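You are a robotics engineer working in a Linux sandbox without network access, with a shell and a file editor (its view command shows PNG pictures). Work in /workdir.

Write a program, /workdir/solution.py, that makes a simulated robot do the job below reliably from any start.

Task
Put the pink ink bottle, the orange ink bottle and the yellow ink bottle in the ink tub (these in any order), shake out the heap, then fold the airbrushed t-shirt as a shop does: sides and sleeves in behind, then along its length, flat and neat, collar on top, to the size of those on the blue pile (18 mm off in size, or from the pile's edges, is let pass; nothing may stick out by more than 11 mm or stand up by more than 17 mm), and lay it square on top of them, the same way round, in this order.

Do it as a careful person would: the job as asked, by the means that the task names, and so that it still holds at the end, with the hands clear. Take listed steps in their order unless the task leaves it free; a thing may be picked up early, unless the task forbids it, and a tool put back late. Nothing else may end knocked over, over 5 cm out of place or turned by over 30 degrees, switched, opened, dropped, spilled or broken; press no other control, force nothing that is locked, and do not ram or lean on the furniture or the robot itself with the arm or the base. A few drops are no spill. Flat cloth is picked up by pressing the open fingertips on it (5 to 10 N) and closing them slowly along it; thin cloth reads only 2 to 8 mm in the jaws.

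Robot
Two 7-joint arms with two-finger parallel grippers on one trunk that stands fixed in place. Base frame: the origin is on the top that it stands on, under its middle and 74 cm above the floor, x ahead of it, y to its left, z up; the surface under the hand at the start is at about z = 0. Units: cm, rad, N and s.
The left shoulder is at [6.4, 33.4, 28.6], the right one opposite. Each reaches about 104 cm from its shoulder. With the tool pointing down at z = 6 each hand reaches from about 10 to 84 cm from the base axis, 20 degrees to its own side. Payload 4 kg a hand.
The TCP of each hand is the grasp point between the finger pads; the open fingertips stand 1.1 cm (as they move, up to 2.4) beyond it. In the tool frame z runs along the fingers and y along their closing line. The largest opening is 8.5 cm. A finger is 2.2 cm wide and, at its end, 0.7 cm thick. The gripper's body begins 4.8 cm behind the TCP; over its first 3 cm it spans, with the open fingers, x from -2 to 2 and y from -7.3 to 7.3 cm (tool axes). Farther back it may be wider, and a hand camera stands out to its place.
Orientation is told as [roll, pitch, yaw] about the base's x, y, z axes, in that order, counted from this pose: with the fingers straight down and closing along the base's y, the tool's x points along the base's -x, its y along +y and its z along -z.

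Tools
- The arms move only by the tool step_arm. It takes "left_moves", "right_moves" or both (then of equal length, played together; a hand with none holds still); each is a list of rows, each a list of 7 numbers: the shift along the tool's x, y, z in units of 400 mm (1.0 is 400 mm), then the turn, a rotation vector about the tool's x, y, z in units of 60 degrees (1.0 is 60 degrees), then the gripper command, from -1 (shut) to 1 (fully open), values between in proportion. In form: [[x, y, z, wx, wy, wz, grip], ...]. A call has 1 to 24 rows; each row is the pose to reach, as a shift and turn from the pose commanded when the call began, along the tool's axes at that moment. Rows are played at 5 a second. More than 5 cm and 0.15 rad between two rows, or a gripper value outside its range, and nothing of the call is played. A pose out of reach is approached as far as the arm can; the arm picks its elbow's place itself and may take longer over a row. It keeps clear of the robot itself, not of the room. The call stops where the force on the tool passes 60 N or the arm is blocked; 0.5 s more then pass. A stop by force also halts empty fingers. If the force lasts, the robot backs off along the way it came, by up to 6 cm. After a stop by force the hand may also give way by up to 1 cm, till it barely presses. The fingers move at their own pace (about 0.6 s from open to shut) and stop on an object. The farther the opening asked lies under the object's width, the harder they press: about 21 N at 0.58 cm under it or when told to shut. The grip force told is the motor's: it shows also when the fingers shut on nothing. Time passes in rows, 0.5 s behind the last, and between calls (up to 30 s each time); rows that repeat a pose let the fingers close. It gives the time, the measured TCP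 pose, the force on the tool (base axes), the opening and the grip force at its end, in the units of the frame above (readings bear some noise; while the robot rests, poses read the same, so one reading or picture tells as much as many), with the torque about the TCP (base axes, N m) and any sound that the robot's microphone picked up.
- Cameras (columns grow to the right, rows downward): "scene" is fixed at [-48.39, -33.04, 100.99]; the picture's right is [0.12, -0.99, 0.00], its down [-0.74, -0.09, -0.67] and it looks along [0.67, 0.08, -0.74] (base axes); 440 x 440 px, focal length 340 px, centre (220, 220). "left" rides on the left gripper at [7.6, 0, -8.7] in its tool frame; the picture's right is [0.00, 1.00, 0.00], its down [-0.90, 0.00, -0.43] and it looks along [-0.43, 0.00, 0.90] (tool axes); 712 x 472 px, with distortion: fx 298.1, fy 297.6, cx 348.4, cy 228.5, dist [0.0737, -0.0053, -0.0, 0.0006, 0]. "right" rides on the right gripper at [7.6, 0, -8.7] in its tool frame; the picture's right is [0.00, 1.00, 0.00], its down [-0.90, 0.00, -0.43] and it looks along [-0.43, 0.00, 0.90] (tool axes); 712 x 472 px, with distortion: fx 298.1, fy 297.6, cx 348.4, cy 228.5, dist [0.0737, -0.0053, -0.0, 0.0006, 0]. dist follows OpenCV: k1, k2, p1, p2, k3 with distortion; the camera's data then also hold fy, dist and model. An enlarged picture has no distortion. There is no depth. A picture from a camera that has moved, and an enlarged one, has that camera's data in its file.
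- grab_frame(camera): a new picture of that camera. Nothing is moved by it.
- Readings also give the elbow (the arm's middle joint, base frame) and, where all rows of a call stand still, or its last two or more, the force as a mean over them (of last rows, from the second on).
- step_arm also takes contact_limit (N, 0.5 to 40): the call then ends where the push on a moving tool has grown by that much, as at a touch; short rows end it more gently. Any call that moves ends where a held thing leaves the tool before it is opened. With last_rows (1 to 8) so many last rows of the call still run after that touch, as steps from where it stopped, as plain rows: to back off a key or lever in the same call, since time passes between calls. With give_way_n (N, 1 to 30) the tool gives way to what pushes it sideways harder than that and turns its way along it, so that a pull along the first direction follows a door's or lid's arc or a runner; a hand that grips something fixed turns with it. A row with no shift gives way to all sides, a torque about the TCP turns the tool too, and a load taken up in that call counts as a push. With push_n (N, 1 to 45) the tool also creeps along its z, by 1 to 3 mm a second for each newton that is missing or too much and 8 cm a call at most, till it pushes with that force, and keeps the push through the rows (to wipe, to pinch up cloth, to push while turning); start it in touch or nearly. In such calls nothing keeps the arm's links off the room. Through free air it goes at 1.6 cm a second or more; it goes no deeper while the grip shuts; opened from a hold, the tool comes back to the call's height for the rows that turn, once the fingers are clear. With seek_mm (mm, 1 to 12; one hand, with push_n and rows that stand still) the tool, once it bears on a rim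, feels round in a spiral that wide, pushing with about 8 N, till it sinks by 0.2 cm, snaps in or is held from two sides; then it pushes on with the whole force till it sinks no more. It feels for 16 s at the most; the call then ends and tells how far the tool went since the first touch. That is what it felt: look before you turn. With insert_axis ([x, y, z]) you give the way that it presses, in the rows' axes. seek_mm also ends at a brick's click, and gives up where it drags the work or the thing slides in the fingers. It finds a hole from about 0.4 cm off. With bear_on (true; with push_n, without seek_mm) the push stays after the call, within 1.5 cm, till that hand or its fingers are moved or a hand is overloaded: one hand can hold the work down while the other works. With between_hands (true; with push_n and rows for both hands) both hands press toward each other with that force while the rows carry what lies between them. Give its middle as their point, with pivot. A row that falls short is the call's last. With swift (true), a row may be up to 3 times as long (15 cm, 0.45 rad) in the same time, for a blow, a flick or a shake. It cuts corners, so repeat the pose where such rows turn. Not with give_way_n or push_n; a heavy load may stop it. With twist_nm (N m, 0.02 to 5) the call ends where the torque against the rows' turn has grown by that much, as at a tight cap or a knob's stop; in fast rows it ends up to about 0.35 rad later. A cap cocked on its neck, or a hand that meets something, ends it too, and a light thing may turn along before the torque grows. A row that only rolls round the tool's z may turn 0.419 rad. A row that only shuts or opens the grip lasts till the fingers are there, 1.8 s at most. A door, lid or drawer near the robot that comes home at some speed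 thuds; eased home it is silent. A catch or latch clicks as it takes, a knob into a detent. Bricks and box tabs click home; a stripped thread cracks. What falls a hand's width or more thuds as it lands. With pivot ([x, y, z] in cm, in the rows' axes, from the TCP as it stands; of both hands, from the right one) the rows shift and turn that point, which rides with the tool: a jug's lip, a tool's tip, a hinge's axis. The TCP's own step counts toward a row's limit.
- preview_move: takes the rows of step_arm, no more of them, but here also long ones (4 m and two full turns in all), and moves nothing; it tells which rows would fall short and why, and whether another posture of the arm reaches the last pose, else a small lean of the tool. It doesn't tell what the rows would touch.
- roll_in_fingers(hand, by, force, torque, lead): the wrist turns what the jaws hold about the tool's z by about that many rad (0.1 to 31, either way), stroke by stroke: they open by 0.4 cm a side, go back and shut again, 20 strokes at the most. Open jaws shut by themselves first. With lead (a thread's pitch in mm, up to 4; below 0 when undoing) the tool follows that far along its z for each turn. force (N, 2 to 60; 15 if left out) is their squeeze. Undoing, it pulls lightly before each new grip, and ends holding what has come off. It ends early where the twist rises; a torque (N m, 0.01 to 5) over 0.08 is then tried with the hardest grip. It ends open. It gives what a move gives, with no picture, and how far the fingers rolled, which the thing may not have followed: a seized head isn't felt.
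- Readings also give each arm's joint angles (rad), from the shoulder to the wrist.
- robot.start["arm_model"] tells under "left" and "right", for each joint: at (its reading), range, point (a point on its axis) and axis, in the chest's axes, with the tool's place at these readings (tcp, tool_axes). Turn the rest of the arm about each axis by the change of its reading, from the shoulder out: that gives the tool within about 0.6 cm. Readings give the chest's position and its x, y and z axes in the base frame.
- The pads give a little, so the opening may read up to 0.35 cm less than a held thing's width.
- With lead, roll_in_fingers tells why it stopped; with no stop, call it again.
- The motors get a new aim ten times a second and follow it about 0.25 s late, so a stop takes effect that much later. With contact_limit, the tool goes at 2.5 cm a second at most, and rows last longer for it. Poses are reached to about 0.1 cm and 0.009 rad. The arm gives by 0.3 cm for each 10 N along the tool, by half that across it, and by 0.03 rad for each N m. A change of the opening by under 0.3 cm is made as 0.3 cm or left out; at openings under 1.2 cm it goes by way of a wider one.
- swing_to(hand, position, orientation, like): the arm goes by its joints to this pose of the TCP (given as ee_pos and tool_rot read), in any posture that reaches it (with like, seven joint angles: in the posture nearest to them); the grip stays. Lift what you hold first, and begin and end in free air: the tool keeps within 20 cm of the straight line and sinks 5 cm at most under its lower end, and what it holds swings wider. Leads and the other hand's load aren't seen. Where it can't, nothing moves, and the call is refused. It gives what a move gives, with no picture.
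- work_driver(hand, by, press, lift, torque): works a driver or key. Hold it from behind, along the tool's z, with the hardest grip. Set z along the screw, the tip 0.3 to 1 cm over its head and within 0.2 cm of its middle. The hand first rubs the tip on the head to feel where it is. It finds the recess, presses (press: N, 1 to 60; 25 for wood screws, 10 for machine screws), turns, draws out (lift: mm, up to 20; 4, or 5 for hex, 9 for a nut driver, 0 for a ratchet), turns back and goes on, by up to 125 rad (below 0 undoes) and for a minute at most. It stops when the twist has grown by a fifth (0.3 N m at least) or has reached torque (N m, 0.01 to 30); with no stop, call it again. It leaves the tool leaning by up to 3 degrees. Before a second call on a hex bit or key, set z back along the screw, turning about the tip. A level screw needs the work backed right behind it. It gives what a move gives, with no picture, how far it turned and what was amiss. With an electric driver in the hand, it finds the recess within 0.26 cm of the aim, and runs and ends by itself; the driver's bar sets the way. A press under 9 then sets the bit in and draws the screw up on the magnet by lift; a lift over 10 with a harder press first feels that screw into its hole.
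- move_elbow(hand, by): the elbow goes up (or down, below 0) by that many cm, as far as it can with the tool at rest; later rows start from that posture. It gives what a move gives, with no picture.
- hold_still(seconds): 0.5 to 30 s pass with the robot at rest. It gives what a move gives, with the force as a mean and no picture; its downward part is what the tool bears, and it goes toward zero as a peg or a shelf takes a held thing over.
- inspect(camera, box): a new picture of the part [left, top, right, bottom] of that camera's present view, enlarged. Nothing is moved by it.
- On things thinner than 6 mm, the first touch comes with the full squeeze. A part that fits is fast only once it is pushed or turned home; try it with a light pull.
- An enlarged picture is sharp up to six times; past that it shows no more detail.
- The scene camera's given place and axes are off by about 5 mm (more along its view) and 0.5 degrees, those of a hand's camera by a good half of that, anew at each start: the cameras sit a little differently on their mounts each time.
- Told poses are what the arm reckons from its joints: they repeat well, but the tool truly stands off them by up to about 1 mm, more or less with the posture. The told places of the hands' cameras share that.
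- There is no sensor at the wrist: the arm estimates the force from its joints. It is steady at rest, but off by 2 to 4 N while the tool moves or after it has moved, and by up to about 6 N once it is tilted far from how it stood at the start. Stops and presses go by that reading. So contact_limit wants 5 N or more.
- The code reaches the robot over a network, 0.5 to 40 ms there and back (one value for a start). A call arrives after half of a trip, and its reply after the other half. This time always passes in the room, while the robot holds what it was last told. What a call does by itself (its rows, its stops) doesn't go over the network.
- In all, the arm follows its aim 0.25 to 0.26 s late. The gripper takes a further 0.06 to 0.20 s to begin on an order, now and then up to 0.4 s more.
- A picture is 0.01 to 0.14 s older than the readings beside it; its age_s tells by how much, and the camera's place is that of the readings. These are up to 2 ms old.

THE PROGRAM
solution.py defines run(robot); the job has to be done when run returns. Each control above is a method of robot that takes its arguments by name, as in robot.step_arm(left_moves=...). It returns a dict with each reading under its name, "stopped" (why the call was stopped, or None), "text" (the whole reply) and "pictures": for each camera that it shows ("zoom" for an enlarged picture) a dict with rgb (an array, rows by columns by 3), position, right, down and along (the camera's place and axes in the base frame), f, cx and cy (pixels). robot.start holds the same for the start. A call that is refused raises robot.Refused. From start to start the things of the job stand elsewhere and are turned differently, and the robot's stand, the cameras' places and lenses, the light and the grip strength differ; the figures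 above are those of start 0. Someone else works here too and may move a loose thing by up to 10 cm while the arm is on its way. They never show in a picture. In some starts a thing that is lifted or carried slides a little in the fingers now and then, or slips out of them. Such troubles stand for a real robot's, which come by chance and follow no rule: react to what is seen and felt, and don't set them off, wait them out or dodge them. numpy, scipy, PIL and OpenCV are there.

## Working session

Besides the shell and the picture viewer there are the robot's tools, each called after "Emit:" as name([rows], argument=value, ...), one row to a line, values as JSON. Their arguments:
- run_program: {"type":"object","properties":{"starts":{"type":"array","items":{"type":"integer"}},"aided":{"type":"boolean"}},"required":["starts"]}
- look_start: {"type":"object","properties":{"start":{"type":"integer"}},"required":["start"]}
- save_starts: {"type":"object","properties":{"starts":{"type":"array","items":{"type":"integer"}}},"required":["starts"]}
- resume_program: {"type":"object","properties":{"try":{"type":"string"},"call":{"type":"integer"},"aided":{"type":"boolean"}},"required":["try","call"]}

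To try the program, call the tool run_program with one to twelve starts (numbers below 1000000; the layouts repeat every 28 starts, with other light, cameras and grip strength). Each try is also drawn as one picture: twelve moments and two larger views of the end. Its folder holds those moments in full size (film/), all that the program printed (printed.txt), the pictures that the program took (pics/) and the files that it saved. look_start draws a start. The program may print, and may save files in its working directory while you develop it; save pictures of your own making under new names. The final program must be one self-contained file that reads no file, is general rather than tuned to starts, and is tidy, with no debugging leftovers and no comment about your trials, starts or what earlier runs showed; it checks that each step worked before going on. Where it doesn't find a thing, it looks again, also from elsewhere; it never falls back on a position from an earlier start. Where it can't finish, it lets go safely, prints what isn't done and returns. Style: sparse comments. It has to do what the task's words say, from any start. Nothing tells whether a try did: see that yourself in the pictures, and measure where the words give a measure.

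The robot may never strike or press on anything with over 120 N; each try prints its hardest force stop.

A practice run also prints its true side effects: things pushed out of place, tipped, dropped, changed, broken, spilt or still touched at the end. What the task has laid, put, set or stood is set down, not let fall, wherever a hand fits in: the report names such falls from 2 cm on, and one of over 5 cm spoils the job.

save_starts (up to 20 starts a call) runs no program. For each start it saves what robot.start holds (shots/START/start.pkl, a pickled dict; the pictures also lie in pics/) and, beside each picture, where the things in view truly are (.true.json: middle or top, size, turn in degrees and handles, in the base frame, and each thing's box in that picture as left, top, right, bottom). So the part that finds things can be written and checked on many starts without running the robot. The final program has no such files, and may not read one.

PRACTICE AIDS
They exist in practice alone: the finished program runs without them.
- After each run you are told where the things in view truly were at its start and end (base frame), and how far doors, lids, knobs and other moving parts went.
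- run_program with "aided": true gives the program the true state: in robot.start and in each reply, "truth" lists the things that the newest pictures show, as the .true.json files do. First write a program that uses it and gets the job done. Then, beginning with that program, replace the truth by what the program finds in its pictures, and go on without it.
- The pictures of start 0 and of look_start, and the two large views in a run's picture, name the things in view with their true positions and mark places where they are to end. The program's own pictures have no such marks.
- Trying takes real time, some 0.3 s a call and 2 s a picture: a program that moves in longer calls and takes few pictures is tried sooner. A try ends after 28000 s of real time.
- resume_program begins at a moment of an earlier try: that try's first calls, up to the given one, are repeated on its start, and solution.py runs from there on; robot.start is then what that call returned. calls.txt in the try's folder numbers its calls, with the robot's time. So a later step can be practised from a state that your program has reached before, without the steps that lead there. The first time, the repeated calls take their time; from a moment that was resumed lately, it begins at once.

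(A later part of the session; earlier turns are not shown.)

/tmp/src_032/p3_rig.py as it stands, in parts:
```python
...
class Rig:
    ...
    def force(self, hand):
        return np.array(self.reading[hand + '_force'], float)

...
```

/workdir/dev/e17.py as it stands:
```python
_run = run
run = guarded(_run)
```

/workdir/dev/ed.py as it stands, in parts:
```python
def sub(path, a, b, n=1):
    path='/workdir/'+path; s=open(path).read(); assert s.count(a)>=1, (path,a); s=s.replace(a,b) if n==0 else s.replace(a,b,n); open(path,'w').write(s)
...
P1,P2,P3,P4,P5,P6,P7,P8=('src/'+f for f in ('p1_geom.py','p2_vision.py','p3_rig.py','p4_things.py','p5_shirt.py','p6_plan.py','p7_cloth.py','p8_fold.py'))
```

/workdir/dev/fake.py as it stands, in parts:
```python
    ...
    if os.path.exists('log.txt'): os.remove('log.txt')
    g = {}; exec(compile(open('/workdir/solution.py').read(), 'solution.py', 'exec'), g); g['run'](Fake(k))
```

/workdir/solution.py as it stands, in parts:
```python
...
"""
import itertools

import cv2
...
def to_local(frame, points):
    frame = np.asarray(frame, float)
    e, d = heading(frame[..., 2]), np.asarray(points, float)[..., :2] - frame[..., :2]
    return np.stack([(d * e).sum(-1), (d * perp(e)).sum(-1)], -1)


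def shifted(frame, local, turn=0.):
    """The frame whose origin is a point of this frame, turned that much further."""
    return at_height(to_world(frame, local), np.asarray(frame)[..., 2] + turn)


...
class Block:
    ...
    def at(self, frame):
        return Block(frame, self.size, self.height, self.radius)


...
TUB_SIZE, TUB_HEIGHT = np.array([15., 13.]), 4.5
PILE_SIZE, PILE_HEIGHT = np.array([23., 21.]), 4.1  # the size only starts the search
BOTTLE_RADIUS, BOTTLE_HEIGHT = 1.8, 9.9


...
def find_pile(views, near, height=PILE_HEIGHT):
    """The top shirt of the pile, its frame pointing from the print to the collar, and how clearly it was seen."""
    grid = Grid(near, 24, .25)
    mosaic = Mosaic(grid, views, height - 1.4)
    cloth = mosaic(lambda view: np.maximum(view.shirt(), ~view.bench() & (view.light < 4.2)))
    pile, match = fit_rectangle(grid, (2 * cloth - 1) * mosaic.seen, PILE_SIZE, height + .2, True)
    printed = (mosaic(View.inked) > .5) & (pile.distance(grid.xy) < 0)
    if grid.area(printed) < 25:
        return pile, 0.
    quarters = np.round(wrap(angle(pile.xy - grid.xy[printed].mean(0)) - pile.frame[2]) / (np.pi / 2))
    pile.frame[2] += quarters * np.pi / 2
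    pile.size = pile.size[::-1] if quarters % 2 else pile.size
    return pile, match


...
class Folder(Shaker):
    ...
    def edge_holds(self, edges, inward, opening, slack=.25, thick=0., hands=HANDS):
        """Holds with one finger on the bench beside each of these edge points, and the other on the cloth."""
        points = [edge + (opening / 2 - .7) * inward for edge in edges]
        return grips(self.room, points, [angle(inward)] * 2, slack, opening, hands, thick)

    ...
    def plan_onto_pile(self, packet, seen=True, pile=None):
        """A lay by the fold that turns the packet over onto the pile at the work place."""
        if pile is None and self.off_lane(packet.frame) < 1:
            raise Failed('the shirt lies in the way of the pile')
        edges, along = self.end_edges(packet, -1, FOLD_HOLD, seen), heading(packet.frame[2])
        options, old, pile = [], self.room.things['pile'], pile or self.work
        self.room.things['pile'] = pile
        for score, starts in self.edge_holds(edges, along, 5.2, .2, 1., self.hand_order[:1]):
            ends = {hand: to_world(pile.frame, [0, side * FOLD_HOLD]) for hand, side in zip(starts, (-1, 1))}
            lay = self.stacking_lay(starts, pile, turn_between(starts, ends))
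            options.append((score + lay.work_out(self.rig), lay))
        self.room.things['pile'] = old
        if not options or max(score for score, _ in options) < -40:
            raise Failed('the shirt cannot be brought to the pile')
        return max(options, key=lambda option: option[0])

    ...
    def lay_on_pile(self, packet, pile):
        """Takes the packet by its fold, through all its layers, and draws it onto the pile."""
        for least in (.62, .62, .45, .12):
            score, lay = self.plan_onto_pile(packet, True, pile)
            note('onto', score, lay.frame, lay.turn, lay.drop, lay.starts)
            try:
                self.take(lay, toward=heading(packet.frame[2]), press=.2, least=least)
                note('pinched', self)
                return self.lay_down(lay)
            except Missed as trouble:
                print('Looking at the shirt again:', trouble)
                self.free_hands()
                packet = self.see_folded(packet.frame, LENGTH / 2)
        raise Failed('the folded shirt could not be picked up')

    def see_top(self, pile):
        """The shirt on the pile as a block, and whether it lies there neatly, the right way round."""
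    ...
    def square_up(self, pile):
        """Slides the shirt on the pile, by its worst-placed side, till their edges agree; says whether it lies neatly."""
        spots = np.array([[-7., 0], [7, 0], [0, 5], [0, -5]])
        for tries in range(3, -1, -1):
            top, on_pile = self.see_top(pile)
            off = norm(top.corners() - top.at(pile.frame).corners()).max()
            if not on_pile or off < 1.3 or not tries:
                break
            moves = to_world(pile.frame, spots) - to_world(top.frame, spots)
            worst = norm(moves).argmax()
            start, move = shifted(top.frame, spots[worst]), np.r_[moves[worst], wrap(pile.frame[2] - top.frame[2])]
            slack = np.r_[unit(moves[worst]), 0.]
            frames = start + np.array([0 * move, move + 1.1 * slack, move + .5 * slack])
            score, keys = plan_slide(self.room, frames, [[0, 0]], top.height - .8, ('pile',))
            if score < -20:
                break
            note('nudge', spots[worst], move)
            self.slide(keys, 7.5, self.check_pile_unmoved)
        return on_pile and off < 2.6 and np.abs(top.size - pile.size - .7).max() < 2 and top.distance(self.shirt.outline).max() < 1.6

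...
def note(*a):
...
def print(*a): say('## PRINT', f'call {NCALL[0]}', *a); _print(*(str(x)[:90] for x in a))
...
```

```bash
cd /workdir; cat dev/ed.py; sed -n 12,32p src/p7*.py; sed -n 183,192p src/p4*.py; sed -n 243,282p src/p4*.py; sed -n 135,145p src/p7*.py; sed -n 300,335p src/p7*.py
```

```text
def sub(path, a, b, n=1):
    path='/workdir/'+path; s=open(path).read(); assert s.count(a)>=1, (path,a); s=s.replace(a,b) if n==0 else s.replace(a,b,n); open(path,'w').write(s)
def between(path, a, b, new):
    path='/workdir/'+path; s=open(path).read(); i=s.index(a); j=s.index(b,i) if b else len(s); open(path,'w').write(s[:i]+new+s[j:])
P1,P2,P3,P4,P5,P6,P7,P8=('src/'+f for f in ('p1_geom.py','p2_vision.py','p3_rig.py','p4_things.py','p5_shirt.py','p6_plan.py','p7_cloth.py','p8_fold.py'))
    axes = tool_axes(s)
    shift = (tip_length(s[6]) - tip_length(gap)) * axes[:, 2]
    shift += np.r_[along_jaws(s, toward), -abs(axes[2, 1])] * (s[6] - gap) / 2
    return changed(s, shift, opening=gap)


def best_of(plan, choices):
    """The best of the plans (score first) that can be made, or None."""
    options = []
    for choice in choices:
        try:
            options.append(plan(*choice))
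        except Failed as trouble:
            note('unplanned', plan.__name__, choice if len(str(choice)) < 60 else '', trouble)
    return max(options, key=lambda option: option[0], default=None)


class Handler:
    """Looks at the shirt, pinches it, lays it and slides it."""

    def __init__(self, rig):
        ease, takes = upright_holds(room, hand, [bottle.xy], 6., (ink,)) if stands(bottle) else lying_holds(room, hand, ink)
        put_ease, puts = upright_holds(room, hand, tub_spots(room) if stands(bottle) else bench_spots(room, bottle.xy), 5.)
        score = ease + put_ease - 2 * np.abs(BOTTLE_LEANS)
        lean = score.argmax()
        options.append((score[lean], ink, hand, lean, takes[lean], None if stands(bottle) else puts[lean]))
    score, *plan = max(options, key=lambda option: option[0])
    note('bottle plan', score, *plan)
    if score < -15:
        raise Failed('no hand can move the bottles')
    return plan
    views = [view for view, _ in sightings]
    xy, fit = upright(ink, views, np.mean([view.ground(pixel, 5.) for view, pixel in sightings], 0))
    if fit > (1.2 if room.things['tub'].distance(xy) < 0 and not doubtful else 1.45):
        room.things[ink] = standing(xy)
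    else:
        room.things[ink] = lying(ink, views, np.mean([view.ground(pixel, 2.) for view, pixel in sightings], 0))
    note('bottle', rig, ink, [fit])


def find_tub_again(rig):
    """Looks at the tub with an empty hand, and updates it and the bottles in it; returns the inks that were seen."""
    room, views = rig.room, []
    old = room.things['tub']
    for reach in (11, 20, 30):
        around = at_height(old.xy + reach * product([-1, 0, 1], [-1, 0, 1]), 2.)
        views.append(rig.look(around, rig.empty_hands(), views, .4))
        tub = find_tub(room, views, old.xy)
        if tub and (len(views) > 1 or norm(tub.xy - old.xy) < 2):
            break
    if not tub:
        raise Failed('the tub is not in sight')
    inside = [ink for ink in INKS if ink not in outside_tub(room) and stands(room.things[ink])]
    turned = [*tub.xy, old.frame[2] + wrap(4 * (tub.frame[2] - old.frame[2])) / 4]
    room.things.update({ink: standing(to_world(turned, to_local(old.frame, room.things[ink].xy))) for ink in inside}, tub=tub)
    note('tub', rig, old.frame, tub.frame)
    return spot_bottles(room, views, standing_near(room, tub.xy, 13.))


def tub_unmoved(rig, hand):
    """Whether a hand that holds a bottle over the tub sees it where it was."""
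    view, old = rig.view(hand), rig.room.things['tub']
    view.hiders = np.vstack([view.hiders, [[*changed(rig.aim[hand], (0, 0, z))[:3], 2.3] for z in (-6, -4, -2, 0, 2)]])
    tub = find_tub(rig.room, [view], old.xy)
    note('tub held', rig, old.frame, tub and tub.frame)
    return tub is not None and norm(tub.xy - old.xy) < 1.5


def take_bottle(rig, ink, hand, take):
    """Picks a bottle up; False if things are not where they were."""
    room = rig.room
        rig, hands = self.rig, list(lay.starts)
        rig.glide(rig.script(*hands).to({hand: keys[1:] for hand, keys in lay.carry.items()}))
        if span:
            self.stretch(lay, span)
        if shake:
            self.shake(hands)
        note('hang', self)
        keys = lay.descent_keys(self.room, {hand: rig.aim[hand] for hand in hands})
        rig.glide(rig.script(*hands).to({hand: k[1:-1] for hand, k in keys.items()}))
        self.release(hands, heading(lay.frame[2]) * (lay.stroke > 0), lay.stroke)

            across = perp(unit(held[0] - held[1]))
            apex = max(tips, key=lambda tip: abs((tip[0] - held[0]) @ across) - 20 * tip[2])
            if abs((apex[0] - held[0]) @ across) > 16:
                pairs = [(tip, apex) for tip in near if norm(tip[0] - apex[0]) > 24]
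        if len(held) == 1:
            far = max(tips, key=lambda tip: norm(tip[0] - held[0]) - 25 * tip[2])
            pairs = [(near[0], far)] if norm(far[0] - near[0][0]) > 43 else []
        return best_of(self.plan_chord, pairs[-1:]) or best_of(self.plan_chord, pairs[:-1])

    def open_further(self, held, history):
        """Does one lay; returns where the hands let go."""
        plan = self.plan_spread(held, history)
        if plan is None:
            tips = self.shirt.tips()
            if len(held) == 1:
                tips.sort(key=lambda tip: 25 * tip[2] - norm(tip[0] - held[0]))
            else:
                tips.sort(key=lambda tip: tip[2] + .2 * np.random.random())
            kind, held = 'line', self.line_lay(tips)
        else:
            _, kind, lay, footprint, span = plan
            note('lay', kind, lay.score, lay.frame, lay.way[0], span, lay.starts)
            self.take(lay)
            self.lay_down(lay, shake=True, span=span)
            held = [self.rig.aim[hand][:2].copy() for hand in lay.starts]
            self.look_behind(lay, footprint)
        history.append(kind)
        note('did', kind)
        return held

    def free_hands(self):
        """After a mishap: lays down what is still held and opens the hands; returns where the shirt may be."""
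        rig = self.rig
        holding = [hand for hand in HANDS if rig.aim[hand][6] < 1 and rig.width(hand) > .12]
        near = [self.shirt.outline[::6]] + [rig.aim[hand][:2] + 15 * heading(np.arange(6)) for hand in HANDS if rig.aim[hand][6] < 1]
        for hand in HANDS:
```

```bash
cd /workdir; python - <<'E'
import sys; sys.path.insert(0,'dev')
from ed import *
sub(P8,"self.edge_holds(edges, along, 5.2, .2, 1., self.hand_order[:1])","self.edge_holds(edges, along, 5.2, .03, 1., self.hand_order[:1])")
sub(P4,"PILE_SIZE, PILE_HEIGHT = np.array([23., 21.]), 4.1  # the size only starts the search\n","PILE_SIZE, PILE_HEIGHT = np.array([23., 21.]), 4.1  # the size only starts the search\nPILE_TWIST = .03  # of the pile's upper shirt against the outline of both\n")
sub(P4,"    pile.frame[2] += quarters * np.pi / 2\n","    pile.frame[2] += quarters * np.pi / 2 + PILE_TWIST * (height == PILE_HEIGHT)\n")
sub(P8,"""            top, on_pile = self.see_top(pile)
            off =""","""            top, on_pile = self.see_top(pile)
            if tries == 3:  # the lay may have drawn the pile along a little
                pile = pile.at(shifted(pile.frame, [np.clip(to_local(pile.frame, top.xy)[0], -.7, 0), 0]))
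            off =""")
E
cat > dev/strip.py <<'E'
import re, glob
s=''.join(open(f).read() for f in sorted(glob.glob('/workdir/src/p[1-9]*.py')))
a="""        try:
            options.append(plan(*choice))
        except Failed as trouble:
            note('unplanned', plan.__name__, choice if len(str(choice)) < 60 else '', trouble)
"""
assert a in s
s=s.replace(a,"""        with contextlib.suppress(Failed):
            options.append(plan(*choice))
""")
s=s.replace("import itertools\n","import contextlib\nimport itertools\n",1)
s=s.replace("            score, lay = self.plan_onto_pile(packet, True, pile)\n","            lay = self.plan_onto_pile(packet, True, pile)[1]\n")
s=re.sub(r"(?m)^ *note\(.*\n","",s)
assert 'note(' not in s
open('/workdir/solution.py','w').write(s)
compile(s,'solution.py','exec'); print(len(s.splitlines()),'lines')
E
(time python dev/t_pipe.py 11 15 25 23 3 13 21 2) > /tmp/p1.txt 2>&1 &
(time python dev/t_pipe.py 12 22 18 10 20 26 7 24) > /tmp/p2.txt 2>&1; wait; cut -c1-330 /tmp/p1.txt /tmp/p2.txt
```

```text
Still running in the background as job /tmp/bash_jobs.1000/f2773c33a125 (pid 15131).
```

```bash
cut -c1-330 /tmp/p1.txt /tmp/p2.txt
```

```text
== 11 init 42s L [65.  30.5] R [131.   30.5] work (63,64,-90) ('left', 'right') {'l1': -1.8, 'l-1': 6.0, 'r1': -21.3, 'r-1': -21.3} -1.8
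 open (110,58,2) fold1 -2.6 (110,62,-1) run 29 side 3.5 strip>(135,62,-1) len -1.2 packet>(147,62,-1)>(136,66,90) onto 0.9 turn -0.0 7s
 open (81,58,178) FAILED no place to lay the shirt 1s
== 15 init 55s L [64.5 31. ] R [130.5  31. ] work (61,64,-90) ('left', 'right') {'l1': -2.7, 'l-1': 6.0, 'r1': -22.9, 'r-1': -22.9} -1.4
 open (108,59,2) fold1 -2.0 (111,58,9) run 29 side 3.7 strip>(135,61,9)>(126,56,0) len 3.1 packet>(138,56,0)>(136,67,90) onto 1.3 turn -0.0 10s
 open (157,59,178) FAILED no place to lay the shirt 2s
== 25 init 56s L [65.  30.5] R [131.   30.5] work (64,64,-92) ('left', 'right') {'l1': -1.8, 'l-1': 6.0, 'r1': -21.7, 'r-1': -21.7} -1.4
 open (109,58,2) fold1 -2.0 (111,63,-1) run 29 side 3.5 strip>(136,62,-1)>(130,56,-30) len 2.3 packet>(141,50,-30)>(134,66,90) onto 1.3 turn -0.0 8s
 open (158,58,178) FAILED no place to lay the shirt 2s
== 23 init 63s L [64.  30.5] R [130.   30.5] work (57,62,-81) ('left', 'right') {'l1': -1.4, 'l-1': 6.0, 'r1': -21.6, 'r-1': -21.6} -2.1
 open (108,58,2) fold1 -2.5 (110,63,-1) run 29 side 3.4 strip>(134,63,-1)>(129,58,-20) len -0.0 packet>(141,54,-20)>(135,66,90) onto 0.6 turn 0.1 10s
 open (156,58,178) FAILED no place to lay the shirt 2s
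== 3 init 68s L [65. 31.] R [131.  31.] work (57,62,-98) ('left', 'right') {'l1': -1.9, 'l-1': 6.0, 'r1': -21.4, 'r-1': -21.4} -1.8
 open (110,58,2) fold1 -2.2 (110,63,-1) run 29 side 3.5 strip>(135,62,-1)>(129,56,-30) len 4.6 packet>(140,50,-30)>(135,66,90) onto 0.9 turn -0.1 8s
 open (157,58,178) FAILED no place to lay the shirt 2s
== 13 init 77s L [64.5 30. ] R [130.5  30. ] work (51,63,-93) ('left', 'right') {'l1': -3.3, 'l-1': 6.0, 'r1': -22.6, 'r-1': -22.6} -2.6
 open (110,57,2) fold1 -2.1 (110,62,-1) run 29 side 3.5 strip>(135,61,-1)>(126,53,0) len 2.0 packet>(138,53,0)>(136,65,90) onto 0.2 turn -0.0 9s
 open (157,57,178) FAILED no place to lay the shirt 1s
== 21 init 121s L [65.3 30.3] R [131.3  30.1] work (61,63,-101) ('left', 'right') {'l1': -0.0, 'l-1': 6.0, 'r1': -21.7, 'r-1': -21.7} -1.2
 open (111,59,2) fold1 -2.4 (112,67,-1) run 41 side 3.7 strip>(136,67,-1) len -1.8 packet>(148,67,-1)>(117,63,120) onto 0.7 turn -0.7 9s
 open (158,59,178) FAILED no place to lay the shirt 1s
== 12 init 74s L [64.5 31. ] R [130.5  31. ] work (65,64,-94) ('left', 'right') {'l1': -1.2, 'l-1': 6.0, 'r1': -21.0, 'r-1': -21.0} -1.0
 open (110,59,2) fold1 -3.5 (110,63,-1) run 29 side 3.4 strip>(134,63,-1) len -1.5 packet>(146,63,-1)>(135,67,90) onto 1.0 turn -0.1 7s
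 open (156,59,178) FAILED no place to lay the shirt 1s
== 22 init 56s L [65.  30.5] R [131.   30.5] work (56,64,-89) ('left', 'right') {'l1': -1.9, 'l-1': 6.0, 'r1': -22.2, 'r-1': -22.2} -2.7
 open (109,58,2) fold1 -2.4 (111,57,9) run 29 side 3.7 strip>(135,61,9)>(130,50,0) len 0.7 packet>(142,50,0)>(136,66,90) onto 1.3 turn 0.0 9s
 open (157,58,178) FAILED no place to lay the shirt 1s
== 18 init 71s L [121.   68.5] R [55.  68.5] work (42,32,-78) ('right', 'left') {'l1': 5.7, 'l-1': 5.0, 'r1': 6.0, 'r-1': 5.8} -2.6
 open (146,30,172) fold1 11.7 (147,25,179) run 41 side 4.2 strip>(123,25,179)>(120,30,-100)>(120,30,-79) len -3.2 packet>(122,18,-79)>(108,32,70) onto 1.8 turn 0.5 9s
 open (101,44,-22) fold1 12.4 (109,25,1) run 41 side 5.6 strip>(133,25,1)>(96,32,-30) len 4.5 packet>(107,26,-30)>(108,32,70) onto 1.8 turn 0.5 10s
== 10 init 72s L [65.5 30.5] R [131.5  30.5] work (60,64,-86) ('left', 'right') {'l1': -1.4, 'l-1': 6.0, 'r1': -21.4, 'r-1': -21.4} -2.3
 open (109,58,2) fold1 -2.7 (111,63,-1) run 29 side 3.4 strip>(136,62,-1)>(132,56,-30) len 3.0 packet>(143,50,-30)>(136,66,90) onto 0.9 turn 0.1 9s
 open (158,58,178) FAILED no place to lay the shirt 2s
== 20 init 66s L [65.  30.5] R [131.   30.5] work (64,64,-92) ('left', 'right') {'l1': -2.2, 'l-1': 6.0, 'r1': -21.6, 'r-1': -21.6} -2.6
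 open (111,58,2) fold1 -2.5 (111,62,-1) run 29 side 3.5 strip>(135,62,-1)>(130,55,-30) len 3.5 packet>(141,49,-30)>(136,66,90) onto 1.1 turn -0.0 9s
 open (81,58,178) FAILED no place to lay the shirt 2s
== 26 init 71s L [64. 30.] R [130.  30.] work (55,63,-89) ('left', 'right') {'l1': -1.4, 'l-1': 6.0, 'r1': -21.4, 'r-1': -21.4} -2.7
 open (110,58,2) fold1 -2.7 (110,62,-1) run 29 side 3.4 strip>(134,62,-1)>(131,55,-30) len 2.4 packet>(142,49,-30)>(135,66,90) onto 0.9 turn 0.0 9s
 open (156,58,178) FAILED no place to lay the shirt 1s
== 7 init 72s L [65.1 10.6] R [111.7  57.3] work (33,55,-73) ('left', 'right') {'l1': 4.6, 'l-1': 6.0, 'r1': 6.0, 'r-1': 5.2} -1.1
 open (30,59,2) fold1 9.9 (28,66,-1) run 41 side 5.6 strip>(52,65,-1)>(43,53,110) len 4.7 packet>(39,65,110)>(65,63,80) onto 2.2 turn 0.5 6s
 open (66,55,-142) fold1 10.7 (78,58,171) run 41 side 5.7 strip>(54,62,171) len 4.4 packet>(42,64,171)>(65,63,80) onto 2.2 turn 0.5 4s
```

```bash
cd /workdir; python dev/strip.py; cat > dev/lint.py <<'E'
import ast, builtins, symtable, re, collections
src=open('/workdir/solution.py').read(); t=ast.parse(src)
top=symtable.symtable(src,'s','exec'); G={s.get_name() for s in top.get_symbols() if s.is_assigned() or s.is_imported() or s.is_namespace()}
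def walk(tb,path):
    for s in tb.get_symbols():
        n=s.get_name()
        if s.is_global() and s.is_referenced() and n not in G and not hasattr(builtins,n): print('undefined',path,n)
    if tb.get_type()=='function':
        def used(tb,n): return any(s.get_name()==n and s.is_referenced() for s in tb.get_symbols()) or any(used(c,n) for c in tb.get_children())
        for s in tb.get_symbols():
            n=s.get_name()
            if s.is_local() and n not in('_','self','.0') and not used(tb,n): print('unused',path,n)
    for c in tb.get_children(): walk(c,path+'.'+c.get_name())
walk(top,'')
cnt=collections.Counter(re.findall(r'[A-Za-z_]\w*',src))
for n in ast.walk(t):
    if isinstance(n,(ast.FunctionDef,ast.ClassDef)) and cnt[n.name]<2 and not n.name.startswith('__'): print('never called',n.name)
for n in G:
    if cnt[n]<2: print('unused global',n)
attrs={n.attr for n in ast.walk(t) if isinstance(n,ast.Attribute) and isinstance(n.ctx,ast.Store)}
loads={n.attr for n in ast.walk(t) if isinstance(n,ast.Attribute) and isinstance(n.ctx,ast.Load)}
print('attrs never read',attrs-loads)
print('longest line',max(map(len,src.splitlines())))
E
python dev/lint.py; grep -n "open(\|truth\|print(\|pickle\|json\|os\.\|sys\.\|time\." solution.py | cut -c1-160; tail -n 4 /tmp/p1.txt /tmp/p2.txt | cut -c1-250
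```

```text
2793 lines
unused .Room.wall_gap across
unused .Room.free ignore
unused .View.behind xy
unused .Grid.parts least
unused .Script.by shift
unused .Script.by z
unused .Script.by opening
unused .Rig.margin ignore
unused .Rig.margin drift
unused .Rig.sight hand
unused .outside_tub room
unused .standing_near room
unused .standing_near xy
unused .standing_near reach
unused .find_tub_again turned
unused .resampled steps
unused .Shape.inward xy
unused .Reach.of_pair direction
unused .spread_to span
unused .spread_to centre
unused .Lay.descent_keys tilt
unused .Routes.entry frames
unused .Routes.entry count
unused .Handler.pinch gap
unused .Handler.release onward
unused .Handler.release stroke
unused .Handler.release backing
unused .Handler.release ways
unused .Handler.clear_way drop
unused .Folder.routes plan
unused .Folder.plan_first_fold least
unused .Folder.shake_out count
unused .Folder.edge_line side
unused .Folder.lift_off rise
never called force
attrs never read set()
longest line 141
1284:            print('Looking for the bottle again:', trouble)
2202:            print('Laying the shirt down where it is:', trouble)
2236:                print('Starting the fold again:', trouble)
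2336:                print('Looking at the shirt again:', trouble)
2433:                print('Looking at the shirt again:', trouble)
2482:                print('Looking at the shirt again:', trouble)
2648:                print('Looking at the pile again:', trouble)
2672:                print('Looking at the pile again:', trouble)
2684:                print('Looking at the shirt again:', trouble)
2750:                print('Looking at the shirt again:', trouble)
2789:        print('Stopped:', trouble)
2793:    print('Not done: ' + '; '.join(to_do) if to_do else 'Done.')
==> /tmp/p1.txt <==
 open (157,57,178) FAILED no place to lay the shirt 1s
== 21 init 121s L [65.3 30.3] R [131.3  30.1] work (61,63,-101) ('left', 'right') {'l1': -0.0, 'l-1': 6.0, 'r1': -21.7, 'r-1': -21.7} -1.2
 open (111,59,2) fold1 -2.4 (112,67,-1) run 41 side 3.7 strip>(136,67,-1) len -1.8 packet>(148,67,-1)>(117,63,120) onto 0.7 turn -0.7 9s
 open (158,59,178) FAILED no place to lay the shirt 1s

==> /tmp/p2.txt <==
 open (156,58,178) FAILED no place to lay the shirt 1s
== 7 init 72s L [65.1 10.6] R [111.7  57.3] work (33,55,-73) ('left', 'right') {'l1': 4.6, 'l-1': 6.0, 'r1': 6.0, 'r-1': 5.2} -1.1
 open (30,59,2) fold1 9.9 (28,66,-1) run 41 side 5.6 strip>(52,65,-1)>(43,53,110) len 4.7 packet>(39,65,110)>(65,63,80) onto 2.2 turn 0.5 6s
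 open (66,55,-142) fold1 10.7 (78,58,171) run 41 side 5.7 strip>(54,62,171) len 4.4 packet>(42,64,171)>(65,63,80) onto 2.2 turn 0.5 4s
```

```bash
cd /workdir; sed -n 1,345p solution.py
```

```text
"""Tidy the ink bottles away, shake out the t-shirt, fold it and lay it on the pile.

Lengths are in cm, angles in rad, all in the base frame. A hand's state is the vector
[x, y, z, yaw, lean x, lean y, opening]: yaw is where the camera side faces, lean is
the tilt of the fingers from straight down.
"""
import contextlib
import itertools

import cv2
import numpy as np
from scipy import ndimage, optimize, sparse, spatial
from scipy.sparse.csgraph import dijkstra
from scipy.spatial.transform import Rotation

HANDS = ('left', 'right')
OTHER = {'left': 'right', 'right': 'left'}
SHOULDER = {'left': np.array([6., 33., 28.58]), 'right': np.array([6., -33., 28.58])}
JOINT_SIGN = {'left': np.array([-1, 1, 1, 1, 1, 1, 1]), 'right': np.array([1, 1, -1, 1, -1, 1, -1])}
JOINT_RANGE = np.array([3., 2.17, 3., 2.53, 3., 2.04, 3.])
UPPER_ARM, FOREARM, WRIST_TO_TCP = 42.08, 31.43, 30.95
UPRIGHT = 12.5  # an elbow that stands nearer than this to straight over its shoulder swivels freely
OPEN = 8.5
CAMERA_AT = np.array([7.6, 0., -8.7])
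CAMERA_AXES = np.array([[0., 1., 0.], [-.903, 0., -.43], [-.43, 0., .903]])
MAST = np.array([[-.5 - .266 * (z - 12), 0., z, 2.8] for z in range(12, 80, 5)] + [[-14., 0., 88., 11.]])


class Failed(Exception):
    """A step that cannot be completed."""


class GiveUp(Exception):
    """The job cannot be finished."""


class Missed(Failed):
    """A step that left the shirt much as it was, and can be tried again after a look."""


class Slipped(Failed):
    """A hand has lost what it held."""


# ---------------------------------------------------------------- geometry

def norm(v):
    return np.linalg.norm(v, axis=-1)


def unit(v):
    v = np.asarray(v, float)
    return v / (norm(v)[..., None] + 1e-9)


def wrap(a):
    return (a + np.pi) % (2 * np.pi) - np.pi


def heading(a):
    return np.stack([np.cos(a), np.sin(a)], -1)


def angle(v):
    v = np.asarray(v)
    return np.arctan2(v[..., 1], v[..., 0])


def perp(v):
    v = np.asarray(v)
    return np.stack([-v[..., 1], v[..., 0]], -1)


def at_height(xy, z):
    xy = np.asarray(xy, float)[..., :2]
    return np.concatenate([xy, np.broadcast_to(z, xy.shape[:-1])[..., None]], -1)


def product(*ranges):
    return np.stack(np.meshgrid(*ranges, indexing='ij'), -1).reshape(-1, len(ranges)).astype(float)


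def to_world(frame, local):
    """Points given in a frame [x, y, angle], in the base frame."""
    frame, local = np.asarray(frame, float), np.asarray(local, float)
    e = heading(frame[..., 2])
    return frame[..., :2] + local[..., :1] * e + local[..., 1:2] * perp(e)


def to_local(frame, points):
    frame = np.asarray(frame, float)
    e, d = heading(frame[..., 2]), np.asarray(points, float)[..., :2] - frame[..., :2]
    return np.stack([(d * e).sum(-1), (d * perp(e)).sum(-1)], -1)


def shifted(frame, local, turn=0.):
    """The frame whose origin is a point of this frame, turned that much further."""
    return at_height(to_world(frame, local), np.asarray(frame)[..., 2] + turn)


def rot(x, y, z):
    v = np.stack(np.broadcast_arrays(x, y, z), -1).astype(float)
    return Rotation.from_rotvec(v.reshape(-1, 3)).as_matrix().reshape(v.shape[:-1] + (3, 3))


def state(xy, z, yaw, lean=(0., 0.), opening=OPEN):
    xy, lean = np.asarray(xy, float), np.asarray(lean, float)
    return np.stack(np.broadcast_arrays(xy[..., 0], xy[..., 1], z, yaw, lean[..., 0], lean[..., 1], opening),
                    -1).astype(float)


def changed(s, shift=(0., 0., 0.), z=None, opening=None):
    s = np.array(s, float)
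    s[..., :len(shift)] += shift
    if z is not None:
        s[..., 2] = z
    if opening is not None:
        s[..., 6] = opening
    return s


def tool_axes(s):
    return rot(s[..., 5], -s[..., 4], 0) @ rot(0, 0, s[..., 3]) * [1, -1, -1]


def state_of(position, axes, near, opening):
    """The state with these tool axes whose yaw lies nearest to a given one."""
    lean = unit(axes[..., :2, 2]) * np.arccos(np.clip(-axes[..., 2, 2], -1, 1))[..., None]
    yaw = angle((rot(-lean[..., 1], lean[..., 0], 0) @ axes)[..., :2, 0])
    return state(position, position[..., 2], near + wrap(yaw - near), lean, opening)


def azimuth(hand, xy):
    return angle(np.asarray(xy)[..., :2] - SHOULDER[hand][:2])


def tip_length(opening):
    """How far the fingertips stand beyond the TCP."""
    return 2.4 - 1.3 * (np.maximum(np.asarray(opening) - 1., 0) / 7.5) ** 2.15


def tips_of(s):
    """The place on the bench under the shut fingertips."""
    return s[..., :2] + tip_length(0.) * np.sinc(norm(s[..., 4:6]) / np.pi)[..., None] * s[..., 4:6]


# ---------------------------------------------------------------- the arms and the room

HAND_BALLS = np.array([  # x, y, share of the opening added to y, z, radius (tool frame)
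    [0, 0, 0, -31, 6.], [0, 0, 0, -24, 4.9], [0, 0, 0, -18, 4.7], [0, 0, 0, -12, 4.2], [0, 0, 0, -8.5, 3.6],
    [5.5, 3, 0, -17, 2.4], [5.5, -3, 0, -17, 2.4], [7.4, 0, 0, -10, 2.8],
    [0, 3.6, .18, -7, 2.2], [0, -3.6, -.18, -7, 2.2], [0, 1.3, .5, -3, 1.4], [0, -1.3, -.5, -3, 1.4],
    [0, .4, .5, .3, 1.], [0, -.4, -.5, .3, 1.]])
BALL_RADII = np.r_[7.5, 7., 7., 7., 7.8, 6., 5.5, 5.5, HAND_BALLS[:, 4]]


def arm_balls(hand, s, elbow):
    """The centres of the balls that fill the arm."""
    shoulder, axes = SHOULDER[hand], tool_axes(s)
    wrist = s[..., :3] - WRIST_TO_TCP * axes[..., 2]
    local = np.stack(np.broadcast_arrays(HAND_BALLS[:, 0], HAND_BALLS[:, 1] + HAND_BALLS[:, 2] * s[..., 6:],
                                         HAND_BALLS[:, 3]), -1)
    return np.concatenate([
        shoulder + (elbow - shoulder)[..., None, :] * np.linspace(0, 1, 5)[:, None],
        elbow[..., None, :] + (wrist - elbow)[..., None, :] * np.array([.25, .5, .75])[:, None],
        s[..., None, :3] + local @ np.swapaxes(axes, -1, -2)], -2)


def posture(hand, s):
    """The joint angles and balls of the arm with its elbow up, and the slack to its limits."""
    axes = tool_axes(s)
    v = s[..., :3] - WRIST_TO_TCP * axes[..., 2] - SHOULDER[hand]
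    reach, q1 = norm(v), angle(v)
    q4 = np.arccos(np.clip((reach ** 2 - UPPER_ARM ** 2 - FOREARM ** 2) / (2 * UPPER_ARM * FOREARM), -1, 1))
    q2 = np.arctan2(norm(v[..., :2]), v[..., 2]) - np.arctan2(FOREARM * np.sin(q4), UPPER_ARM + FOREARM * np.cos(q4))
    m = rot(0, -q2 - q4, 0) @ rot(0, 0, -q1) @ axes
    side = np.where(m[..., 0, 2] < 0, -1, 1)
    q5, q6 = angle(side[..., None] * m[..., :2, 2]), side * np.arccos(np.clip(m[..., 2, 2], -1, 1))
    q7 = np.arctan2(-side * m[..., 2, 1], side * m[..., 2, 0])
    elbow = SHOULDER[hand] + UPPER_ARM * at_height(heading(q1) * np.sin(q2)[..., None], np.cos(q2))
    twist = np.where(np.abs(q6) < .5, np.abs(wrap(q5 + q7)) + .3, np.abs(q7))
    joints = np.min([2.7 - np.abs(q1), 2.1 - q2, 2. - np.abs(q6), 2.85 - twist, 3.3 - np.abs(s[..., 3] - q1)], 0)
    slack = np.min([1.5 * (72.8 - reach), 1.5 * (reach - 25.), norm(v[..., :2]) - 12., 25 * joints], 0)
    return np.stack([q1, q2, 0 * q1, q4, q5, q6, q7], -1) * JOINT_SIGN[hand], arm_balls(hand, s, elbow), slack


def follow(hand, joints, rows):
    """The balls and the slack along the rows, for an arm that moves its joints as little as it can."""
    q, elbows, slack = np.array(joints) * JOINT_SIGN[hand], [], []
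    for place, goal in zip(rows[:, :3] - SHOULDER[hand], tool_axes(rows) * [-1, -1, 1]):
        for share in (1 / 4, 1 / 3, 1 / 2, 1.):
            axes, points, spins = np.eye(3), [np.zeros(3)], []
            for i, length in enumerate((0, 0, UPPER_ARM, 0, FOREARM, 0, WRIST_TO_TCP)):
                c, s = np.cos(q[i]), np.sin(q[i])
                spins.append(axes[:, 2 - i % 2])
                axes = axes @ ([[c, 0, s], [0, 1, 0], [-s, 0, c]] if i % 2 else [[c, -s, 0], [s, c, 0], [0, 0, 1]])
                points.append(points[-1] + length * axes[:, 2])
            jacobian = np.hstack([np.cross(spins, points[-1] - points[:-1]) / 100, spins]).T
            turn = goal @ axes.T
            error = np.r_[(place - points[-1]) / 100, (turn - turn.T)[[2, 0, 1], [1, 2, 0]] / 2]
            q = q + share * jacobian.T @ np.linalg.solve(jacobian @ jacobian.T + 1e-5 * np.eye(6), error)
        elbows.append(SHOULDER[hand] + points[3])
        slack.append(25 * (JOINT_RANGE - np.abs(q)).min())
    return arm_balls(hand, rows, np.array(elbows)), np.array(slack)


def arm_gap(balls, other):
    gap = norm(balls[..., :, None, :] - other[..., None, :, :]) - BALL_RADII[:, None] - BALL_RADII
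    return gap.min((-1, -2)) - 2.5


class Block:
    """An upright prism on the bench: a rectangle with rounded corners, and a height."""

    def __init__(self, frame, size, height, radius=0.):
        self.frame, self.size = np.array(frame, float), np.array(size, float)
        self.height, self.radius = height, radius

    @property
    def xy(self):
        return self.frame[:2]

    def distance(self, xy):
        d = np.abs(to_local(self.frame, xy)) - self.size / 2
        return norm(np.maximum(d, 0)) + np.minimum(d.max(-1), 0) - self.radius

    def corners(self):
        return to_world(self.frame, np.array([[1, 1], [-1, 1], [-1, -1], [1, -1]]) * (self.size / 2 + self.radius))

    def rim(self):
        """Points all round it, in its own frame."""
        points = product(*(np.linspace(-half, half, 2 + int(half / 3)) for half in self.size / 2))
        return points[(np.abs(points) > self.size / 2 - .1).any(1)]

    def at(self, frame):
        return Block(frame, self.size, self.height, self.radius)


class Lump:
    """An upright prism round some points of the bench."""
    NORMALS = heading(np.arange(16) * np.pi / 8)

    def __init__(self, points, height):
        self.xy, self.reach, self.height = points.mean(0), (points @ self.NORMALS.T).max(0), height

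    def distance(self, xy):
        return (np.asarray(xy)[..., :2] @ self.NORMALS.T - self.reach).max(-1)


class Room:
    """The bench, the walls along it and whatever stands on it."""

    def __init__(self, bench, walls):
        self.bench, self.walls = bench, walls
        self.things = {'mast': Block([-2, 0, 0], [12, 2], 12.5, 3.5)}
        for hand in HANDS:
            self.things[hand] = Block([*SHOULDER[hand][:2], 0], [0, 0], 28., 5.2)

    def wall_gap(self, xy):
        across = to_local(self.bench.frame, xy)[..., 1]
        return np.min([self.bench.size[1] / 2 - side * across for side in self.walls], 0)

    def free(self, xy, overhang=0., ignore=()):
        """How far a point on the bench is from everything that cloth should not lie on."""
        gaps = [thing.distance(xy) for name, thing in self.things.items() if name not in ignore]
        return np.min(gaps + [self.wall_gap(xy), overhang - self.bench.distance(xy)], 0)

    def clearance(self, hand, balls, ignore=()):
        """The gap between an arm and the room; near the bench and low things less of it is needed."""
        far, radii = balls[..., 3:, :], BALL_RADII[3:]
        elbow = balls[..., 4, :]
        swivel = .4 * np.maximum(UPRIGHT - norm(elbow[..., :2] - SHOULDER[hand][:2]), 0)
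        gaps = [(self.wall_gap(far) - radii).min(-1) - .7, self.wall_gap(elbow) - BALL_RADII[4] - .7 - swivel,
                3 * (balls[..., :-4, 2] - BALL_RADII[:-4]).min(-1)]
        for name, thing in self.things.items():
            if name not in ignore:
                side, above = thing.distance(far[..., 2:, :]), far[..., 2:, 2] - thing.height
                gap = (np.hypot(np.maximum(side, 0), np.maximum(above, 0)) - radii[2:]).min(-1)
                gaps.append(gap - 1. if thing.height > 12 else 2 * gap)
        up = unit(MAST[-2, :3] - MAST[0, :3])
        nearest = MAST[0, :3] + np.clip((far - MAST[0, :3]) @ up, 0, 70)[..., None] * up
        mast = np.minimum(norm(far - nearest) - MAST[0, 3], norm(far - MAST[-1, :3]) - MAST[-1, 3])
        gaps += [(mast - radii).min(-1) - 1.5, (norm(far - SHOULDER[OTHER[hand]]) - radii).min(-1) - 9.]
        return np.min(gaps, 0)

    def margin(self, hand, s, other=None, ignore=()):
        """The least of the arm's slack to its limits and its clearance from the room and the other arm's balls."""
        _, balls, slack = posture(hand, s)
        margin = np.minimum(slack, self.clearance(hand, balls, ignore))
        return margin if other is None else np.minimum(margin, arm_gap(balls, other))


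def subdivide(keys, step=4.6, turn=.135):
    """Rows that lead through the key states of one or both hands, in step with each other."""
    keys = {hand: np.asarray(k, float) for hand, k in keys.items()}
    counts = 1
    for k in keys.values():
        turns = Rotation.from_matrix(tool_axes(k[:-1] + .01 * np.diff(k, axis=0)) @ np.swapaxes(tool_axes(k[:-1]), 1, 2))
        needed = np.maximum(norm(np.diff(k[:, :3], axis=0)) / step, 100 * turns.magnitude() / turn)
        counts = np.maximum(counts, np.ceil(needed - 1e-6).astype(int))
    return {hand: np.concatenate([np.linspace(a, b, n + 1)[1:] for a, b, n in zip(k, k[1:], counts)])
            for hand, k in keys.items()}


def arc(hand, a, b, radius=None, n=7):
    """Key states from a to b that swing round the shoulder."""
    centre, t = SHOULDER[hand][:2], np.linspace(0, 1, n)
    az = np.linspace(azimuth(hand, a), azimuth(hand, b), n)
    r = np.linspace(norm(a[:2] - centre), norm(b[:2] - centre), n)
    if radius is not None:
        r += (radius - r) * np.minimum(1, 3 * np.minimum(t, 1 - t))
    keys = np.linspace(a, b, n)
    keys[:, :2] = centre + r[:, None] * heading(az)
    lean = np.linspace(to_local([0, 0, az[0]], a[4:6]), to_local([0, 0, az[-1]], b[4:6]), n)
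    keys[:, 4:6] = lean[:, :1] * heading(az) + lean[:, 1:] * perp(heading(az))
    return keys


LEANS = product(np.arange(-.45, 1.55, .15), [-.5, -.25, 0., .25, .5])


def fit_leans(room, hand, keys, fixed=(0,), other=None, ignore=(), wish=0., shun=(0., 0.)):
    """The keys with smooth leans that keep the arm clear and in reach, and their cost.

    The leans stay near the wished ones, and at the end point as little as can be in the shunned direction."""
    keys = np.asarray(keys, float)
    out = heading(azimuth(hand, keys))[:, None]
    options = np.repeat(keys[:, None], len(LEANS), 1)
    wish = np.broadcast_to(wish, (len(keys), 2))[:, None]
    options[..., 4:6] = wish + LEANS[:, :1] * out + LEANS[:, 1:] * perp(out)
    options[..., :2] += tips_of(keys)[:, None] - tips_of(options)
    for i in fixed:
        options[i] = keys[i]
    margin = room.margin(hand, options, None if other is None else other[..., None, :, :], ignore)
    cost = norm(options[..., 4:6] - wish) ** 2 + .12 * np.maximum(5 - margin, 0) ** 2
    cost[-2:] += 12 * np.maximum(options[-2:, :, 4:6] @ shun - .25, 0) ** 2
    total, links = cost[0], []
    for i in range(1, len(keys)):
        length = max(norm(keys[i, :3] - keys[i - 1, :3]), 1.)
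        step = total[:, None] + 40 / length * norm(options[i - 1, :, None, 4:6] - options[i, None, :, 4:6]) ** 2
        links.append(step.argmin(0))
        total = step.min(0) + cost[i]
    chosen = [total.argmin()]
    for link in links[::-1]:
        chosen.append(link[chosen[-1]])
```

```bash
cd /workdir; grep -n "def force" -B1 -A4 solution.py; grep -n "\.force(" dev/*.py | head -3; grep -n "#" solution.py | grep -v -- "-----" | cut -c1-200; grep -n -i "start [0-9]\|trial\|run [0-9]\|earlier" solution.py; cat /tmp/bash_jobs.1000/f2773c33a125/rc; tail -n 7 /tmp/p1.txt /tmp/p2.txt | cut -c1-250
```

```text
640-
641:    def force(self, hand):
642-        return np.array(self.reading[hand + '_force'], float)
643-
644-    def call(self, tool, **arguments):
645-        try:
22:UPRIGHT = 12.5  # an elbow that stands nearer than this to straight over its shoulder swivels freely
149:HAND_BALLS = np.array([  # x, y, share of the opening added to y, z, radius (tool frame)
351:INKS = {'pink': (175, 228), 'orange': (250, 295), 'yellow': (295, 328)}  # hue, degrees
375:        # Overexposed, the shirt and a pool of light on the bench both turn white, and orange takes the hue of yellow.
939:PILE_SIZE, PILE_HEIGHT = np.array([23., 21.]), 4.1  # the size only starts the search
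940:PILE_TWIST = .03  # of the pile's upper shirt against the outline of both
1056:CARRY_HEIGHT = 23.  # clears the other bottles even if the held one slides down to its cap
1293:# The open shirt: x runs from the hem to the collar. This is its left half.
2123:        turned_over = self.match.score > 80 and min(fit) < .35  # such an edge has to hang free to unroll
2208:HOOKING_LEAN = .55  # a finger that leans farther forward drags the edge along that it should stroke over
2210:FOLD_HOLD = 6.5  # this far from the middle, a pinch at the packet's fold also bears the side flaps
2288:    # ---- the sides
2417:        creases = [crease[:2] - (self.width + more) * inward for more in (-1.2, .5)]  # the hem is to hide under the shoulders
2456:    # ---- the length
2487:    # ---- onto the pile
2702:            if tries == 3:  # the lay may have drawn the pile along a little
==> /tmp/p1.txt <==
 open (157,58,178) FAILED no place to lay the shirt 2s
== 13 init 77s L [64.5 30. ] R [130.5  30. ] work (51,63,-93) ('left', 'right') {'l1': -3.3, 'l-1': 6.0, 'r1': -22.6, 'r-1': -22.6} -2.6
 open (110,57,2) fold1 -2.1 (110,62,-1) run 29 side 3.5 strip>(135,61,-1)>(126,53,0) len 2.0 packet>(138,53,0)>(136,65,90) onto 0.2 turn -0.0 9s
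 open (157,57,178) FAILED no place to lay the shirt 1s
== 21 init 121s L [65.3 30.3] R [131.3  30.1] work (61,63,-101) ('left', 'right') {'l1': -0.0, 'l-1': 6.0, 'r1': -21.7, 'r-1': -21.7} -1.2
 open (111,59,2) fold1 -2.4 (112,67,-1) run 41 side 3.7 strip>(136,67,-1) len -1.8 packet>(148,67,-1)>(117,63,120) onto 0.7 turn -0.7 9s
 open (158,59,178) FAILED no place to lay the shirt 1s

==> /tmp/p2.txt <==
 open (81,58,178) FAILED no place to lay the shirt 2s
== 26 init 71s L [64. 30.] R [130.  30.] work (55,63,-89) ('left', 'right') {'l1': -1.4, 'l-1': 6.0, 'r1': -21.4, 'r-1': -21.4} -2.7
 open (110,58,2) fold1 -2.7 (110,62,-1) run 29 side 3.4 strip>(134,62,-1)>(131,55,-30) len 2.4 packet>(142,49,-30)>(135,66,90) onto 0.9 turn 0.0 9s
 open (156,58,178) FAILED no place to lay the shirt 1s
== 7 init 72s L [65.1 10.6] R [111.7  57.3] work (33,55,-73) ('left', 'right') {'l1': 4.6, 'l-1': 6.0, 'r1': 6.0, 'r-1': 5.2} -1.1
 open (30,59,2) fold1 9.9 (28,66,-1) run 41 side 5.6 strip>(52,65,-1)>(43,53,110) len 4.7 packet>(39,65,110)>(65,63,80) onto 2.2 turn 0.5 6s
 open (66,55,-142) fold1 10.7 (78,58,171) run 41 side 5.7 strip>(54,62,171) len 4.4 packet>(42,64,171)>(65,63,80) onto 2.2 turn 0.5 4s
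cat: /tmp/bash_jobs.1000/f2773c33a125/rc: No such file or directory
```

```bash
cd /workdir; python - <<'E'
import sys; sys.path.insert(0,'dev')
from ed import *
sub(P3,"""    def force(self, hand):
        return np.array(self.reading[hand + '_force'], float)

""","")
E
grep -n "force(" dev/xlog.py dev/h0.py dev/e17.py dev/draw.py | head; python dev/strip.py; timeout 100 python dev/fake.py 2 | tail -n 5; tail -n 7 /tmp/p1.txt /tmp/p2.txt | cut -c1-250
```

```text
2790 lines
Looking for the bottle again: the left arm finds no clear way
Looking for the bottle again: the pink bottle is not in sight
Stopped: the pink bottle is not in sight
Not done: put the ink bottles in the tub; shake out the t-shirt, fold it and lay it neatly on the pile
==> /tmp/p1.txt <==
== 2 init 64s L [60.5 25.3] R [106.7  72.4] work (18,62,-97) ('left', 'right') {'l1': -21.6, 'l-1': -21.6, 'r1': 6.0, 'r-1': 2.0} -2.0
 open (31,61,-8) FAILED no place to lay the shirt 3s
 open (63,60,-142) fold1 3.4 (78,68,-179) run 41 side 2.0 strip>(53,67,-179)>(51,51,-140) len 4.3 packet>(41,43,-140)>(53,65,90) onto 2.2 turn -0.1 16s

real	10m50.461s
user	10m20.396s
sys	0m5.180s

==> /tmp/p2.txt <==
== 24 init 68s L [60.8 15.9] R [107.5  62.6] work (34,61,-72) ('left', 'right') {'l1': 3.2, 'l-1': 6.0, 'r1': 3.6, 'r-1': 4.2} -1.3
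 open (32,53,12) fold1 7.2 (33,68,-11) run 41 side 2.0 strip>(57,63,-11)>(53,55,-44) len 1.7 packet>(62,46,-44)>(66,61,80) onto 1.8 turn 0.5 11s
 open (66,50,-152) fold1 9.4 (77,60,171) run 41 side 5.3 strip>(53,63,171)>(58,55,-90) len 4.7 packet>(58,42,-90)>(66,61,80) onto 1.8 turn 0.5 8s

real	11m4.727s
user	10m23.974s
sys	0m15.078s
```

```bash
cd /workdir; cp -r src /tmp/src_033; cp solution.py /tmp/solution_033.py; python dev/lint.py | grep -v "^unused \."
```

```text
attrs never read set()
longest line 141
```

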